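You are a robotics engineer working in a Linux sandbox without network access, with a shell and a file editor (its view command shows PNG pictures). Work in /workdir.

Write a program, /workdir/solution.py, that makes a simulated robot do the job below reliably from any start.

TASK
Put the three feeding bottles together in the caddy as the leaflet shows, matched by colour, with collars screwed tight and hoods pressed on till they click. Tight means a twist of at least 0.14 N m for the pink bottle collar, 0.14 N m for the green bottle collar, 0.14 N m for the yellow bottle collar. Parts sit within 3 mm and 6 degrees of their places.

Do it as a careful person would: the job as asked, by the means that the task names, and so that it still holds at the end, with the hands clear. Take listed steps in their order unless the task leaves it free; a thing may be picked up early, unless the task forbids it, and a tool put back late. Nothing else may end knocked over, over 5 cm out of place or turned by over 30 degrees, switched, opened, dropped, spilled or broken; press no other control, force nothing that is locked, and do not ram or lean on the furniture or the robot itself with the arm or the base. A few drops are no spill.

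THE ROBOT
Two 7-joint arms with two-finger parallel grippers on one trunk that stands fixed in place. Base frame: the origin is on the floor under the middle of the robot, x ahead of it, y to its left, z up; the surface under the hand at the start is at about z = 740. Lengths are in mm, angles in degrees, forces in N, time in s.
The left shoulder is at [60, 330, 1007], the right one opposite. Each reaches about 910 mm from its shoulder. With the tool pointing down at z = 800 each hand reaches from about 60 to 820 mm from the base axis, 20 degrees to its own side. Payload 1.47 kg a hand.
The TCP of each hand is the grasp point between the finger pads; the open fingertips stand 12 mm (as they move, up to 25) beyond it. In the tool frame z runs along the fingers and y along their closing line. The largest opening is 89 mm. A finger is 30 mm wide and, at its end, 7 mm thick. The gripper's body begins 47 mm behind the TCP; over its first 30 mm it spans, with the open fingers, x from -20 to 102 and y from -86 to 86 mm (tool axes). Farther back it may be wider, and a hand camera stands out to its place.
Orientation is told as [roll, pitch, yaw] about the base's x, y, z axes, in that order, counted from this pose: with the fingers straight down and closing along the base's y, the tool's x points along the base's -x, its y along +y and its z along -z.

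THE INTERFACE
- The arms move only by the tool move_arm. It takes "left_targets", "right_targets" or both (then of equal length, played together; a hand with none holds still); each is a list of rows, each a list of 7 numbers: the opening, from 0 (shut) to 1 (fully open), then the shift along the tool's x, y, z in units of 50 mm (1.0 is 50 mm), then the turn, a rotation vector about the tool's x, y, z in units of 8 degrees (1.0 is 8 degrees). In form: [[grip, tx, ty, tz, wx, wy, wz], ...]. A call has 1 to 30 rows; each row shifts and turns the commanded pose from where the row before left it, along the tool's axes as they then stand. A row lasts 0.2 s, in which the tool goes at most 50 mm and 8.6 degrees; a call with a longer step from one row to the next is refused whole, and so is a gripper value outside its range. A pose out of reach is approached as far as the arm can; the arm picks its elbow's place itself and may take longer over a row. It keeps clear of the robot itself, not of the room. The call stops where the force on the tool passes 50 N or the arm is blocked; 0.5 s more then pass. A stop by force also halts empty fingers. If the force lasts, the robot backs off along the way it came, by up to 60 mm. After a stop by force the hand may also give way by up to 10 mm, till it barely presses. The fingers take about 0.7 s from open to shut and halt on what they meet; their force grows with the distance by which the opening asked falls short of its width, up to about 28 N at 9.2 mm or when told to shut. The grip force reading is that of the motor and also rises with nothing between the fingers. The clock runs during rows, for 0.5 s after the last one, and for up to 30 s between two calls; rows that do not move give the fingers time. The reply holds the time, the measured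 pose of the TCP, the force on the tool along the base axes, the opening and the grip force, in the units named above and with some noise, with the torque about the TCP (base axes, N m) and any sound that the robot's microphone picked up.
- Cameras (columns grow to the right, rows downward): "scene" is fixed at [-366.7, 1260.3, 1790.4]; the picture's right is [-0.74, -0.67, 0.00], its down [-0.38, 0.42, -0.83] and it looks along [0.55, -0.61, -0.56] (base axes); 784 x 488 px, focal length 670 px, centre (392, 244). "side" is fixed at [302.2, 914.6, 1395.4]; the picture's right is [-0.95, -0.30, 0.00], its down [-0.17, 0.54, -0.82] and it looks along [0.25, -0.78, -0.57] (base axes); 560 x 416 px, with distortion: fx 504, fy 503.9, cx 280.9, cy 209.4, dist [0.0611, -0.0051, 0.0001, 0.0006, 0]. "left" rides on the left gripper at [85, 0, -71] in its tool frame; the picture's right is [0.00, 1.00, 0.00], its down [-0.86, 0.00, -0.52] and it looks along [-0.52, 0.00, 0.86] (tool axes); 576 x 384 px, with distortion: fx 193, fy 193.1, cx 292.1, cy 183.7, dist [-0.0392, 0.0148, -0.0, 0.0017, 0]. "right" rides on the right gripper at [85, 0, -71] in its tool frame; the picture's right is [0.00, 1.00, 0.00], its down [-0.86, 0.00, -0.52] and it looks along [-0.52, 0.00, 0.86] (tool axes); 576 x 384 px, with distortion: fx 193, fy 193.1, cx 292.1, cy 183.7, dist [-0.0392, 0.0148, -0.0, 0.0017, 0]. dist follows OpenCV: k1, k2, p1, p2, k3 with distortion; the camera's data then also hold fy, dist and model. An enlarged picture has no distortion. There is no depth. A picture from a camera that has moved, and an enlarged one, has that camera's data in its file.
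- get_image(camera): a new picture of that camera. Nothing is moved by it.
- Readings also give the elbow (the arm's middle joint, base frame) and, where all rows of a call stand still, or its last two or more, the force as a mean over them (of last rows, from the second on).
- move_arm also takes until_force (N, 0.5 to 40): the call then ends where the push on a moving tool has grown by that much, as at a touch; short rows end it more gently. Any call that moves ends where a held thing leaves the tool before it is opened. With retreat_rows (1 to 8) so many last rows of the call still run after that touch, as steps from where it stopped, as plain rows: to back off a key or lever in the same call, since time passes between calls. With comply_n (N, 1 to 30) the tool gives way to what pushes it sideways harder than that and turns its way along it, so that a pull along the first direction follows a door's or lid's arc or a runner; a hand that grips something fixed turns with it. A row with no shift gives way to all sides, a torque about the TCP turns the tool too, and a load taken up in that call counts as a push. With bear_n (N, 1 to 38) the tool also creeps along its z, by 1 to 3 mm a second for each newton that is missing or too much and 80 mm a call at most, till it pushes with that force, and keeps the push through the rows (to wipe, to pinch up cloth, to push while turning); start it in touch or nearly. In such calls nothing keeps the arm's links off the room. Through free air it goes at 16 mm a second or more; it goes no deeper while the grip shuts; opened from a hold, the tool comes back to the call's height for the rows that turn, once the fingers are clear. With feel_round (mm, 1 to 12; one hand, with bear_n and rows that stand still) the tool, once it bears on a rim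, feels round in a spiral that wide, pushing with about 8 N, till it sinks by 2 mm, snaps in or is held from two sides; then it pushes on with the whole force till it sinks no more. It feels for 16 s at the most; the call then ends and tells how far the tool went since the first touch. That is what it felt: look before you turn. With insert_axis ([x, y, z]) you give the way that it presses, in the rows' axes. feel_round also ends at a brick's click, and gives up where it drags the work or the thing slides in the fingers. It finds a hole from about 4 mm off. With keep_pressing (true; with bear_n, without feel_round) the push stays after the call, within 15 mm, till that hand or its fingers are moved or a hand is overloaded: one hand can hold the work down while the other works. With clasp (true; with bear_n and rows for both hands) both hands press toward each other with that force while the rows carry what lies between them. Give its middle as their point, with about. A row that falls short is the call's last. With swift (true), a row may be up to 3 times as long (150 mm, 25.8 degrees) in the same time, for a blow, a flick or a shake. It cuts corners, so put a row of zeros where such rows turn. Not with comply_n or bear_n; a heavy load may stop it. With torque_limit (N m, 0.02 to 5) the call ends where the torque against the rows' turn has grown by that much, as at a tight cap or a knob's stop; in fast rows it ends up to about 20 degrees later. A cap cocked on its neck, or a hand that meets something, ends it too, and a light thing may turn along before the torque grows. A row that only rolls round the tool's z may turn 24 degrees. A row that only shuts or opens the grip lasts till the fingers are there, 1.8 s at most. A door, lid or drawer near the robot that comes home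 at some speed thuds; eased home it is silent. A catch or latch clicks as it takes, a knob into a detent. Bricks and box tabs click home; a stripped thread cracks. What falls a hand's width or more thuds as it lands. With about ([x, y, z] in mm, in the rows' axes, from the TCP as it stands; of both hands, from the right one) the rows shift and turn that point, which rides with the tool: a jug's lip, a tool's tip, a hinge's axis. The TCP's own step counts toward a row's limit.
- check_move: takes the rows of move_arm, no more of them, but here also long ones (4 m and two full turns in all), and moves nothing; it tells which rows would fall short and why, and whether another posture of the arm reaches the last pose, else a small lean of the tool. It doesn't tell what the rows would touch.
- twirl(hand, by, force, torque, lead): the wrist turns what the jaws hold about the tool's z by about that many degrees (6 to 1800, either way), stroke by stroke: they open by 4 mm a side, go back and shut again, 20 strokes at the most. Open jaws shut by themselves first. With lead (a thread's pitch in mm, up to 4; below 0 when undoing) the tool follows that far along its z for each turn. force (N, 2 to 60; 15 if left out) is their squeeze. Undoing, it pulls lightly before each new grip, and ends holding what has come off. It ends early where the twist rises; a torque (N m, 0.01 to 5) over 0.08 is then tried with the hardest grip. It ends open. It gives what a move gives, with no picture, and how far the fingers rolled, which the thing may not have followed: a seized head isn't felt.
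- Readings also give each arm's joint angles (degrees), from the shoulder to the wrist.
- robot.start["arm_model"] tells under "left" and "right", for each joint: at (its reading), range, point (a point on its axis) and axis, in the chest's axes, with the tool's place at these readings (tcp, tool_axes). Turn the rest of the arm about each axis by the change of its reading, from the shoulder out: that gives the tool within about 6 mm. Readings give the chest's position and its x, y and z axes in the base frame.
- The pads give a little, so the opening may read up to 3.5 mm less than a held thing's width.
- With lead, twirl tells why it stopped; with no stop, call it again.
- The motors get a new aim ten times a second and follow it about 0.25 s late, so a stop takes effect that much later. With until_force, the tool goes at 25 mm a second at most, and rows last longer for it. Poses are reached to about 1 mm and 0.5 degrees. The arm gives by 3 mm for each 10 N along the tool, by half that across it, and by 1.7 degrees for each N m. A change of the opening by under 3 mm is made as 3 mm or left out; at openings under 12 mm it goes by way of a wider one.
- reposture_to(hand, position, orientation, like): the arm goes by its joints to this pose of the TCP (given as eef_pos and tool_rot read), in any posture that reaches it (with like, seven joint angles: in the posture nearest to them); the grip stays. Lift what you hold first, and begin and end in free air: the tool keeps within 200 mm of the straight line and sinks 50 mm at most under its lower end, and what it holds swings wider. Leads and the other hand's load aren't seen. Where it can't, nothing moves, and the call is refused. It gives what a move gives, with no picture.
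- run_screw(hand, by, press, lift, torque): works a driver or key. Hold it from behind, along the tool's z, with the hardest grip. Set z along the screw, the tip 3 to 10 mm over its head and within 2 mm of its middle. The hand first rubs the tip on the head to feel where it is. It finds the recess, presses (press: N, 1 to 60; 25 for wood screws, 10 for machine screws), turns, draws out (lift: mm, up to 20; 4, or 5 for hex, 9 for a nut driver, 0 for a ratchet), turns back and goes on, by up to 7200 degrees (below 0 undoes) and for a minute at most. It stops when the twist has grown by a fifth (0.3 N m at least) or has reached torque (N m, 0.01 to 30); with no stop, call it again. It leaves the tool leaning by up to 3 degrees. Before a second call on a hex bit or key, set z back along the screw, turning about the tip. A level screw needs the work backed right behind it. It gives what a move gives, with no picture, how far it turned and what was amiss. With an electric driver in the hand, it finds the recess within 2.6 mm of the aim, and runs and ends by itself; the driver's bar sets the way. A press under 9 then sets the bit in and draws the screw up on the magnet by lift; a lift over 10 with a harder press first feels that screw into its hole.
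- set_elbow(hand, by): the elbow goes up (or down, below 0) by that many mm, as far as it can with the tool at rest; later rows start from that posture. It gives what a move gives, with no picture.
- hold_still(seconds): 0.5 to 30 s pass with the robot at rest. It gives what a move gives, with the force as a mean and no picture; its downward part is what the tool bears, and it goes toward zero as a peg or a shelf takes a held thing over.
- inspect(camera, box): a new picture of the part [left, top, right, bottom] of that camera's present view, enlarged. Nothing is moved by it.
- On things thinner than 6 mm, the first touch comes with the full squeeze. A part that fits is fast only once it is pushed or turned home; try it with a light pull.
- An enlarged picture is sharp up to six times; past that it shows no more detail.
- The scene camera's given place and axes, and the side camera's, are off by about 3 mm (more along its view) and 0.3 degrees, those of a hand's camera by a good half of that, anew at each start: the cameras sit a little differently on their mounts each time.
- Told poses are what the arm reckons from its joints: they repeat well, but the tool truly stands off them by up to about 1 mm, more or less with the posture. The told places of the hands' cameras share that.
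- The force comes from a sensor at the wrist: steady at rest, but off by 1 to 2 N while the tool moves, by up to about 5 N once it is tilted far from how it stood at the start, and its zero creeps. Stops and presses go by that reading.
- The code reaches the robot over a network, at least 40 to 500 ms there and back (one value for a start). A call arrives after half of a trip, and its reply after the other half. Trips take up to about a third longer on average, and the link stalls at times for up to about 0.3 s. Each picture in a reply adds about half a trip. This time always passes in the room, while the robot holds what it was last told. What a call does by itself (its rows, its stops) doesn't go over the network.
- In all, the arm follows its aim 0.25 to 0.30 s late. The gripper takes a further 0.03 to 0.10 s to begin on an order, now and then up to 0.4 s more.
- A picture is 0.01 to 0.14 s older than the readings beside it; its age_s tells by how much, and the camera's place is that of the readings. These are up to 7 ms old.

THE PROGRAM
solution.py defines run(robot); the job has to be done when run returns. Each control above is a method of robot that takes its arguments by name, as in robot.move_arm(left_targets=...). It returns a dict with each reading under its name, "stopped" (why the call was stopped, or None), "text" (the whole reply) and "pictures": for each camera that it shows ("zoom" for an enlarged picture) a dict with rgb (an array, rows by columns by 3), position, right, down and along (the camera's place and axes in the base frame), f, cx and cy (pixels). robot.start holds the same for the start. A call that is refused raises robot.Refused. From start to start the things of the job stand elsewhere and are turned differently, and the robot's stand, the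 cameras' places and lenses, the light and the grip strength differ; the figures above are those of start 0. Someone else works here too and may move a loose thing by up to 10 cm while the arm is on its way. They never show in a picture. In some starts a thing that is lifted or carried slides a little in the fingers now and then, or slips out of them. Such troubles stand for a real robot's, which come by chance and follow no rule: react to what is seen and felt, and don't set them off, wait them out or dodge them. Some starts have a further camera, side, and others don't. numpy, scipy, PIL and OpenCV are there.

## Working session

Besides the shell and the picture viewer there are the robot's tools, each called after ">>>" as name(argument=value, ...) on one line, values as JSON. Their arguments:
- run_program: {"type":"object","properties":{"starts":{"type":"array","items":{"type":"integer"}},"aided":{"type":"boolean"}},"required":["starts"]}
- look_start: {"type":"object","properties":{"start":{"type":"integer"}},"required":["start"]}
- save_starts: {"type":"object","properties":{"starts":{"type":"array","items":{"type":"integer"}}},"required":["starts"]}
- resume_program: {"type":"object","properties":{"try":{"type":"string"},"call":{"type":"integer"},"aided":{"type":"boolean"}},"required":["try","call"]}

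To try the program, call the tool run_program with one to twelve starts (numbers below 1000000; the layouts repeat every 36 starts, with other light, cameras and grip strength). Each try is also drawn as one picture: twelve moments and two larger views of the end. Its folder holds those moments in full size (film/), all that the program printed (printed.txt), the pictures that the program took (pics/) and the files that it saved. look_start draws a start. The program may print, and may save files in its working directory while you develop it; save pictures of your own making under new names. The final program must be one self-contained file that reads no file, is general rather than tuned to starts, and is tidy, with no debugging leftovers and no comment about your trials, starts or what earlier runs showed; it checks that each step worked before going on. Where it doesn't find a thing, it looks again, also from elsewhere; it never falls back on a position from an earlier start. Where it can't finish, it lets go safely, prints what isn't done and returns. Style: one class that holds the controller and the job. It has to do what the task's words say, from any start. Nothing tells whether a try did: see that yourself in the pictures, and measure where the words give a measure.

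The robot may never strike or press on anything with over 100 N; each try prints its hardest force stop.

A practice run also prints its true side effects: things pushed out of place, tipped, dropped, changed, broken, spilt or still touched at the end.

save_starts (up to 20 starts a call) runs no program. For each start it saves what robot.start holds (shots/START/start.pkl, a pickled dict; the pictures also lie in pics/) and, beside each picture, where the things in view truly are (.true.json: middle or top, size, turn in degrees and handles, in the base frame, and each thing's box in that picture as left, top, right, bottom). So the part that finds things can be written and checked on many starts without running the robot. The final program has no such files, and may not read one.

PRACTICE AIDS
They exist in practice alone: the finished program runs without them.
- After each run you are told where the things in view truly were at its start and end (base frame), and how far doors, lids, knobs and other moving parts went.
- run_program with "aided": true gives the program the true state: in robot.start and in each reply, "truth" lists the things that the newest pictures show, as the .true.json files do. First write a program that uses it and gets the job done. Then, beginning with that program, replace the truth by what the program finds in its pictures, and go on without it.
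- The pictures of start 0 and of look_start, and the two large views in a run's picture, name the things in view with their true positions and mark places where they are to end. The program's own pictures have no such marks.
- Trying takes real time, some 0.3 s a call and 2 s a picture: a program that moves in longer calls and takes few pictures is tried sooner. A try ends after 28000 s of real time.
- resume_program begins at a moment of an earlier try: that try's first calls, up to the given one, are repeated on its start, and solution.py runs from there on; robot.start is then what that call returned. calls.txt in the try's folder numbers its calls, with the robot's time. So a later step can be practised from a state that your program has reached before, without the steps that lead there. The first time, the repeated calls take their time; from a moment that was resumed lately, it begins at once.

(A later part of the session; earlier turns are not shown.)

```bash
cd /workdir && ls dev runs && cat dev/p1_model.py
```

```text
dev:
base.py
build.py
common.py
debug.py
e1.py
e2.py
e3.py
exp.py
kin.py
lg.py
looks.py
mont.py
p1_model.py
p2_vision.py
p3_job.py
p3_old.txt
plans.py

runs:
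003_start0
004_start0
005_start21
006_start21
007_start21
008_start21
009_start21
010_start21
011_start21
012_start21
013_start0
013_start11
013_start22
013_start3
014_start18
014_start27
014_start31
014_start35
014_start39
014_start41
014_start47
014_start55
014_start58
014_start70
015_start1
015_start21
016_start1
016_start21
016_start4
017_start1
018_start1
019_start1
"""Puts three feeding bottles together in their caddy, in the leaflet's order.

Lengths are in mm, angles in degrees, forces in N. Every part is a solid of revolution; it is
found by fitting its outline to the colours in the hand cameras' pictures.
"""
import functools
import itertools
from types import SimpleNamespace as Record

import cv2
import numpy as np
from scipy.optimize import minimize
from scipy.spatial import ConvexHull
from scipy.spatial.distance import cdist
from scipy.spatial.transform import Rotation

UP = np.array([0.0, 0.0, 1.0])
TABLE = 740.0
COLOURS = ("pink", "green", "yellow")
STEPS = ("bottle", "tube", "teat", "collar", "hood")
PART_COLOURS = {"tube": "blue", "teat": "yellow"}  # the other parts have their bottle's colour

# Slices from the foot up: (height, radius, height, radius, whether it has the part's colour).
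# A "ring" is the coloured mark round a hole of the caddy.
PROFILES = {
    "ring": [(0, 36, 0, 36, 1), (0.2, 31, 0.2, 31, 0)],
    "bottle": [(0, 27, 26, 27, 0), (26, 27, 57, 27, 1), (57, 27, 87, 27, 0), (87, 27, 90, 27, 1),
               (90, 27, 104, 18.5, 0), (104, 18.5, 121, 18.5, 0)],
    "tube": [(0, 4, 45, 4, 1), (45, 14.5, 50, 14.5, 1), (50, 19, 52.5, 19, 1), (52.5, 9, 66, 9, 1)],
    "teat": [(0, 19, 3, 19, 1), (3, 14.5, 15, 13.5, 1), (15, 13.5, 22, 10, 1), (22, 10, 30, 5.5, 1),
             (30, 5.5, 37, 6, 1), (37, 6, 42, 3.5, 1)],
    "collar": [(0, 25.4, 12.4, 25.4, 1), (12.4, 22.7, 20, 22.7, 1), (18.5, 14, 18.5, 14, 0)],
    "hood": [(0, 25.8, 32, 25.8, 1), (32, 25.8, 42, 22.5, 1), (42, 22.5, 50, 15, 1)],
}
# How far from upright a part's axis can come to rest on the table.
RESTS = {"bottle": (0, 90), "tube": (0, 73), "teat": (0, 109), "collar": (0, 90, 180), "hood": (0, 90, 180)}
CADDY_TOP, HOLE_PITCH = TABLE + 30, 95.0
RACK_TOP = TABLE + 52
CELL = 2
PLAN = np.stack(np.meshgrid(np.arange(200.0, 1200, CELL), np.arange(-700.0, 700, CELL), [0.0], indexing="ij"), -1)[:, :, 0]

# Colour classes: hue from, hue to, and the saturations between which a pixel begins to count.
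HUES = {"pink": (318, 368, 0.15, 0.29), "green": (90, 142, 0.13, 0.25), "yellow": (27, 58, 0.24, 0.38),
        "blue": (198, 240, 0.22, 0.40), "mint": (138, 178, 0.07, 0.15)}


def unit(v):
    return v / max(np.linalg.norm(v), 1e-9)


def direction(tilt, heading):
    t, h = np.radians([tilt, heading])
    return np.array([np.sin(t) * np.cos(h), np.sin(t) * np.sin(h), np.cos(t)])


def bearing(v):
    return np.degrees(np.arctan2(v[1], v[0]))


def tilt_of(axis):
    return np.degrees(np.arccos(np.clip(axis[2], -1, 1)))


def frame_of(axis):
    """The shortest turn that takes the vertical to this axis."""
    return Rotation.from_rotvec(direction(90, bearing(axis) + 90) * tilt_of(axis), degrees=True).as_matrix()


def pieces_of(profile):
    """A profile's slices as convex sets of points."""
    circle = np.array([direction(90, a) for a in range(0, 360, 12)])
    points = [np.vstack([circle * r0 + UP * z0, circle * r1 + UP * z1]) for z0, r0, z1, r1, _ in profile]
    return np.array(points), [s[4] for s in profile]


def new_thing(kind, colour, xy, tilt=0.0, heading=0.0):
    """A thing at rest; slot is the colour of the hole it has been put in."""
    t = np.radians(tilt)
    lowest = min(z * np.cos(t) - r * np.sin(t) for s in PROFILES[kind] for z, r in (s[:2], s[2:4]))
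    z = CADDY_TOP if kind == "ring" else TABLE - lowest
    points, coloured = PIECES[kind]
    return Record(kind=kind, colour=colour, foot=np.array([xy[0], xy[1], z]), turn=frame_of(direction(tilt, heading)),
                  points=points, coloured=coloured, slot=None)


def altered(thing, **changes):
    return Record(**{**vars(thing), **changes})


def middle(thing):
    return thing.foot + thing.turn @ thing.points.mean((0, 1))


def points_of(thing):
    return thing.points.reshape(-1, 3) @ thing.turn.T + thing.foot


def upright(thing):
    return thing.turn[2, 2] > 0.99


def apart(a, b):
    return np.linalg.norm((middle(a) - middle(b))[:2])


def block(xy, heading, corners):
    """A convex obstacle from its corners in its own axes."""
    corners = Rotation.from_euler("z", heading, degrees=True).apply(corners) + [xy[0], xy[1], 0]
    return Record(corners=corners, planes=np.unique(ConvexHull(corners).equations.round(6), axis=0))


def box_corners(length, width, top):
    return list(itertools.product((-length / 2, length / 2), (-width / 2, width / 2), (TABLE - 30, top)))


PIECES = {kind: pieces_of(profile) for kind, profile in PROFILES.items()}
```

```bash
cd /workdir && cat dev/p2_vision.py
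```

```text
# ---------------------------------------------------------------- pictures

SHIFTS = np.eye(6)[:3].tolist()
SLIDES = SHIFTS[:2]


def new_view(picture, white, mount):
    """A picture as maps of colour classes; mount is how far the camera sits off its told place."""
    axes = np.array([picture["right"], picture["down"], picture["along"]], float)
    rgb = cv2.GaussianBlur(picture["rgb"].astype(np.float32), (0, 0), 0.6) / white.astype(np.float32)
    hue, saturation, value = cv2.split(cv2.cvtColor(rgb, cv2.COLOR_RGB2HSV))
    vivid = np.clip((saturation * value - 0.05) / 0.05, 0, 1)
    maps = {name: vivid * ((hue - h0) % 360 < h1 - h0) * np.clip((saturation - s0) / (s1 - s0), 0, 1)
            for name, (h0, h1, s0, s1) in HUES.items()}
    maps["dark"] = np.clip((0.72 - value) / 0.3, 0, 1) * (1 - vivid)
    maps["pale"] = np.clip((value - 1.25) / 0.2, 0, 1)
    slope = (np.arange(rgb.shape[0])[:, None] - picture["cy"]) / picture["f"]
    gripper = ((value < 0.45) & (vivid < 0.8) & (slope > 0.03)) | (slope > 0.66)
    return Record(position=np.array(picture["position"]) + mount @ axes, axes=axes, f=picture["f"],
                  centre=np.array([picture["cx"], picture["cy"]]) - 0.5, maps=maps, saturation=saturation,
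                  slope=slope, clear=cv2.dilate(gripper.astype(np.uint8), np.ones((3, 3), np.uint8)) == 0)


def project(view, points):
    local = (points - view.position) @ view.axes.T
    return view.centre + view.f * local[..., :2] / np.maximum(local[..., 2:], 10)


def point_at(view, pixel, z):
    ray = np.append((pixel - view.centre) / view.f, 1) @ view.axes
    return view.position + ray * (z - view.position[2]) / min(ray[2], -0.05)


def fill(image, pixels, value):
    outward = pixels - pixels.mean(0)
    pixels = pixels - 0.5 * outward / (np.hypot(*outward.T)[:, None] + 0.5)  # filling adds half a pixel
    hull = cv2.convexHull(np.clip(pixels * 16, -3e5, 3e5).round().astype(np.int32))
    cv2.fillConvexPoly(image, hull, value, shift=4)


def paint(image, view, thing, corner, coloured=1, plain=0):
    """Draws a thing into the part of a view that begins at the given corner: far slices first, holes last."""
    pixels = project(view, thing.points @ thing.turn.T + thing.foot) - corner
    eye = (view.position - thing.foot) @ thing.turn[:, 2]
    heights = thing.points[:, :, 2]
    hole = (np.ptp(heights, axis=1) == 0) & np.logical_not(thing.coloured)
    for k in np.argsort(-np.abs(heights.mean(1) - eye) * ~hole):
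        fill(image, pixels[k], coloured if thing.coloured[k] else plain)
    return image


def window(view, thing, margin, others=(), blocks=()):
    """The part of a view round a thing, with the pixels that can tell something about it."""
    centre = middle(thing)
    scale = (centre - view.position) @ view.axes[2] / view.f
    if scale * view.f < 30:
        return None
    pixels = project(view, points_of(thing))
    x0, y0 = np.maximum(pixels.min(0) - margin / scale, 0).astype(int)
    x1, y1 = np.minimum(pixels.max(0) + margin / scale, view.clear.shape[::-1]).astype(int)
    if x1 - x0 < 4 or y1 - y0 < 4:
        return None
    part, corner = np.s_[y0:y1, x0:x1], np.array([x0, y0])
    hidden = np.zeros((y1 - y0, x1 - x0), np.uint8)
    distance = np.linalg.norm(centre - view.position)
    others = [t for t in others if t is not thing and (middle(t) - view.position) @ view.axes[2] > 30]
    nearer = [t.kind != "ring" and np.linalg.norm(middle(t) - view.position) < distance for t in others]
    for other, near in zip(others, nearer):
        if not near and other.colour == thing.colour:
            paint(hidden, view, other, corner)
    paint(hidden, view, thing, corner, 0, 0)
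    for other in itertools.compress(others, nearer):
        paint(hidden, view, other, corner, 1, 1)
    for solid in blocks:
        outside = np.array([np.append(p, 1) for p in (view.position, centre)]) @ solid.planes.T > -1
        if not outside.all(0).any():
            fill(hidden, project(view, solid.corners) - corner, 1)
    grown = cv2.dilate(hidden, np.ones((3, 3), np.uint8), iterations=max(1, round(1.2 / scale)))
    return Record(view=view, corner=corner, part=part, scale=scale, colour=view.maps[thing.colour][part],
                  told=(view.clear[part] & (grown == 0)).astype(np.float32))


def windows(views, thing, margin, others=(), blocks=()):
    return [w for w in (window(v, thing, margin, others, blocks) for v in views) if w]


def mask_in(win, thing):
    return paint(np.zeros(win.told.shape, np.uint8), win.view, thing, win.corner)


def likeness(wins, thing):
    """How well a thing's outline agrees with its colour (0 to 1), and how much of it shows (mm2)."""
    common = shown = spill = strong = 0.0
    for win in wins:
        mask = mask_in(win, thing)
        rim = cv2.distanceTransform(1 - mask, cv2.DIST_L2, 3) * win.scale < 6
        colour = win.colour * win.told * win.scale ** 2
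        shown += (mask * win.told).sum() * win.scale ** 2
        common += (mask * colour).sum()
        spill += ((rim - mask) * colour).sum()
        strong += (mask * colour * (win.view.saturation[win.part] > 0.58)).sum()
    score = common / (shown + spill + 30)
    if thing.colour == "yellow" and thing.kind in ("teat", "collar", "hood"):
        score *= 1 if (strong > common / 2) != (thing.kind == "teat") else 0.5
    return score, shown


def fit(wins, thing, ways, stride=3.0):
    """Moves a thing till its outline suits the windows best.

    Each way is six numbers: a shift, and a turn about the thing's middle as a rotation vector."""
    evidence = [cv2.GaussianBlur((2 * w.colour - 1) * w.told, (0, 0), 0.8 / w.scale).astype(np.float32) for w in wins]
    ways, centre = np.array(ways, float), middle(thing)

    def moved(amounts):
        change = amounts @ ways
        turn = Rotation.from_rotvec(change[3:], degrees=True).as_matrix()
        return altered(thing, foot=centre + change[:3] + turn @ (thing.foot - centre), turn=turn @ thing.turn)

    def misfit(amounts):
        guess = moved(amounts)
        return -sum(float(np.vdot(e, mask_in(w, guess))) * w.scale ** 2 for w, e in zip(wins, evidence))

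    best = np.zeros(len(ways))
    for size in (stride, -stride / 3):
        simplex = best + size * np.vstack([np.zeros(len(ways)), np.eye(len(ways))])
        best = minimize(misfit, best, method="Nelder-Mead",
                        options=dict(initial_simplex=simplex, xatol=stride / 40, fatol=np.inf)).x
    return moved(best)


def ways_of(thing):
    """The ways in which a thing can move and still rest as it does."""
    return SLIDES if abs(thing.turn[2, 2]) > 0.9 else SLIDES + [[0, 0, 0, 0, 0, 2]]


def all_ways(thing):
    return SHIFTS + [[0, 0, 0, *across * 2] for across in thing.turn.T[:2]]


def fitted(views, thing, ways, others, blocks, margin=20):
    """The thing where the views put it, and how well it suits them there."""
    thing = fit(windows(views, thing, margin, others, blocks), thing, ways)
    score, shown = likeness(windows(views, thing, 8, others, blocks), thing)
    return score * min(1, shown / 500), thing


def unexplained(view, colour, known):
    """The pixels of a colour that no known thing accounts for."""
    taken = np.zeros(view.clear.shape, np.uint8)
    for thing in known:
        if (middle(thing) - view.position) @ view.axes[2] > 30:
            paint(taken, view, thing, 0, 1, int(thing.kind != "ring"))
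    return ((view.maps[colour] > 0.5) & view.clear & (cv2.dilate(taken, np.ones((5, 5), np.uint8)) == 0)).astype(np.uint8)


def spots_of(views, colour, known, blocks):
    """The places in space where several views show an unexplained patch of a colour."""
    masks = [unexplained(view, colour, known) for view in views]
    soft = [cv2.GaussianBlur(mask.astype(np.float32), (0, 0), 3) for mask in masks]
    spots = []
    for view, mask in zip(views, masks):
        _, _, stats, pixels = cv2.connectedComponentsWithStats(mask)
        for area, pixel in zip(stats[1:, cv2.CC_STAT_AREA], pixels[1:]):
            ray = np.array([point_at(view, pixel, z) for z in np.arange(TABLE + 8, TABLE + 180, 4)])
            area *= ((ray[5] - view.position) @ view.axes[2] / view.f) ** 2
            if 120 < area < 7000 and 150 < ray[5, 0] < 1150 and abs(ray[5, 1]) < 800:
                votes = sum(cv2.remap(s, project(v, ray[None]).astype(np.float32), None, cv2.INTER_LINEAR)[0]
                            for v, s in zip(views, soft))
                spots.append((votes.max(), ray[votes.argmax()]))
    kept = []
    for votes, spot in sorted(spots, key=lambda s: -s[0]):
        outside = all((solid.planes @ np.append(spot, 1)).max() > 3 for solid in blocks)
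        if votes > 0.6 and outside and all(np.linalg.norm(spot - other) > 25 for other in kept):
            kept.append(spot)
    return kept[:12]


def tint_centre(thing):
    """The middle of a thing's largest coloured slice."""
    sizes = np.ptp(thing.points, axis=1).prod(1) * thing.coloured
    return thing.foot + thing.turn @ thing.points[sizes.argmax()].mean(0)


def resting_at(kind, colour, spot, tilts):
    """The ways in which a part can rest on the table with its colour above or under a spot."""
    things = [new_thing(kind, colour, (0, 0), tilt, heading)
              for tilt in tilts for heading in (range(0, 360, 30) if tilt % 180 else (0,))]
    return [altered(t, foot=t.foot + (spot - tint_centre(t)) * [1, 1, 0]) for t in things]


def floating_at(kind, colour, spot):
    things = resting_at(kind, colour, spot, (0, 35, 70, 105, 140, 180))
    return [altered(t, foot=t.foot + spot - tint_centre(t)) for t in things]


def best_of(views, guesses, count, ways, others, blocks):
    """Fits the likeliest few of some rough guesses, and gives the best with its score."""
    guesses = sorted(guesses, key=lambda t: -likeness(windows(views, t, 8), t)[0])
    tried = []
    for guess in guesses:
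        if len(tried) < count and all(guess.turn[:, 2] @ t.turn[:, 2] < 0.7 for t in tried):
            tried.append(guess)
    return max((fitted(views, t, ways(t), others, blocks) for t in tried), key=lambda result: result[0])


def true_rest(views, score, thing, others, blocks):
    """Tries whether a thing rather lies in another way, or is propped up on something."""
    results = [(score * (1.04 if upright(thing) else 1), thing)]
    for tilt in RESTS[thing.kind][1:]:
        guesses = resting_at(thing.kind, thing.colour, tint_centre(thing), [tilt])
        results.append(best_of(views, guesses, 1 if upright(thing) else 3, ways_of, others, blocks))
    score, thing = max(results, key=lambda result: result[0])
    free_score, free = fitted(views, thing, all_ways(thing), others, blocks, 12)
    note_rest(results, free_score, free)
    return free if free_score > score + 0.07 and points_of(free)[:, 2].min() > TABLE - 5 else thing


def search(views, wanted, known, blocks):
    """Finds the wanted (kind, colour) among what the known things leave unexplained."""
    wanted, found = list(wanted), []
    for stage, enough in (("standing", 0.62), ("lying", 0.55), ("anywhere", 0.45)):
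        seen, guesses = known + [thing for _, thing in found], []
        for colour in sorted({colour for _, colour in wanted}):
            kinds = [kind for kind in STEPS if (kind, colour) in wanted]
            for spot, kind in itertools.product(spots_of(views, colour, seen, blocks), kinds):
                rough = resting_at(kind, colour, spot, (0,) if stage == "standing" else RESTS[kind])
                guesses.append(best_of(views, rough, 3, ways_of, seen, blocks))
                if stage == "anywhere":
                    score, thing = best_of(views, floating_at(kind, colour, spot), 4, all_ways, seen, blocks)
                    guesses.append((score - 0.07, thing))
        for score, thing in sorted(guesses, key=lambda guess: -guess[0]):
            alone = all(np.linalg.norm(middle(thing) - middle(t)) > 18 for _, t in found)
            if score > enough and alone and (thing.kind, thing.colour) in wanted:
                wanted.remove((thing.kind, thing.colour))
                found.append((score, thing))
    things = [thing for _, thing in found]
    return [true_rest(views, score, thing, known + [t for t in things if t is not thing], blocks) for score, thing in found]


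def plan_view(views, name, z):
    """How well the views agree (-0.5 to 0.5) that a colour class lies at height z, over the cells of PLAN."""
    total, count = np.zeros((2,) + PLAN.shape[:2], np.float32)
    for view in views:
        pixels = project(view, PLAN + UP * z).astype(np.float32)
        clear = view.clear.astype(np.float32)
        total += cv2.remap((view.maps[name].astype(np.float32) - 0.5) * clear, pixels, None, cv2.INTER_LINEAR)
        count += cv2.remap(clear, pixels, None, cv2.INTER_LINEAR)
    return total / np.maximum(count, 1)


def stencil_scores(image, stencil, heading, reach):
    """How well a stencil suits a plan view at each cell; stencil(x, y) is 1 inside a shape and -1 beside it."""
    x, y = np.meshgrid(*[np.arange(-reach, reach + 1, CELL)] * 2, indexing="ij")
    c, s = direction(90, heading)[:2]
    signs = stencil(c * x + s * y, c * y - s * x)
    weights = (signs > 0) / (signs > 0).sum() - (signs < 0) / (signs < 0).sum()
    return cv2.filter2D(image, -1, weights.astype(np.float32), borderType=cv2.BORDER_CONSTANT)


def best_place(scores_at, headings):
    """The best score of the plan views that scores_at gives for each heading, with its place and heading."""
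    best = (-np.inf, None, None)
    for heading in headings:
        scores = scores_at(heading)
        if scores.max() > best[0]:
            best = scores.max(), PLAN[np.unravel_index(scores.argmax(), scores.shape)], heading
    return best


def find_rings(views):
    """The three coloured rings of the caddy, or nothing."""
    def ring(x, y):
        off = np.abs(np.hypot(x, y) - 33.5)
        return 1.0 * (off < 2.5) - ((off > 5) & (off < 10))

    pink, green, yellow = (stencil_scores(plan_view(views, c, CADDY_TOP), ring, 0, 44) for c in COLOURS)

    def in_a_row(heading):
        pitch = np.round(direction(90, heading)[:2] * HOLE_PITCH / CELL).astype(int)
        return (np.roll(pink, pitch, (0, 1)) + green + np.roll(yellow, -pitch, (0, 1))) / 3

    score, place, heading = best_place(in_a_row, np.arange(0, 360, 1.5))
    note('rings', score, place, heading)
    if score < 0.2:
        return []
    return [new_thing("ring", colour, place + direction(90, heading) * HOLE_PITCH * (k - 1))
            for k, colour in enumerate(COLOURS)]


def find_fixtures(views):
    """The drying rack and the leaflet's stand as obstacles, as far as they are seen."""
    def rack(x, y):
        return 2.0 * ((np.abs(x) < 22.5) & (np.abs(y) < 100)) - ((np.abs(x) < 35) & (np.abs(y) < 112))

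    def stand(x, y):
        return 2.0 * ((np.abs(x - 30) < 30) & (np.abs(y) < 210)) - ((np.abs(x - 22) < 38) & (np.abs(y) < 260))

    blocks = []
    mint, pale = plan_view(views, "mint", RACK_TOP), plan_view(views, "pale", TABLE + 3)
    score, place, heading = best_place(lambda h: stencil_scores(mint, rack, h, 120), range(-30, 31, 3))
    note('rack', score, place, heading)
    if score > 0.25:
        blocks.append(block(place, heading, box_corners(46, 201, RACK_TOP)))
    score, place, heading = best_place(lambda h: stencil_scores(pale, stand, h, 270), range(-20, 21, 2))
    note('leaf', score, place, heading)
    if score > 0.25:
        side = ((-3, TABLE - 5), (150, TABLE + 268), (200, TABLE - 5))
        blocks.append(block(place, heading, [(x, y, z) for x, z in side for y in (-215, 215)]))
    return blocks


def table_colour(pictures):
    """The colour of the table, which fills most of the upper middle of a survey picture."""
    return np.median(np.concatenate([p["rgb"][120:230, 150:430].reshape(-1, 3) for p in pictures]), 0)


def mount_offset(view, position, frame):
    """How far a hand camera sits off its told place (in its own axes), judged by the wide open fingertips."""
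    tips = [list(itertools.product((-14.5, 14.5), (side * 45.3, side * 52.7), (-30, 11.5))) for side in (-1, 1)]
    fingers = Record(kind="fingers", colour="dark", foot=position, turn=frame, points=np.array(tips), coloured=[1, 1])
    win = window(view, fingers, 8)
    win.told = np.ones_like(win.told) * (view.slope[win.part[0]] < 0.4)
    fingers = fit([win], fingers, SHIFTS, 2.0)
    return view.axes @ (position - fingers.foot), likeness([win], fingers)[0]
```

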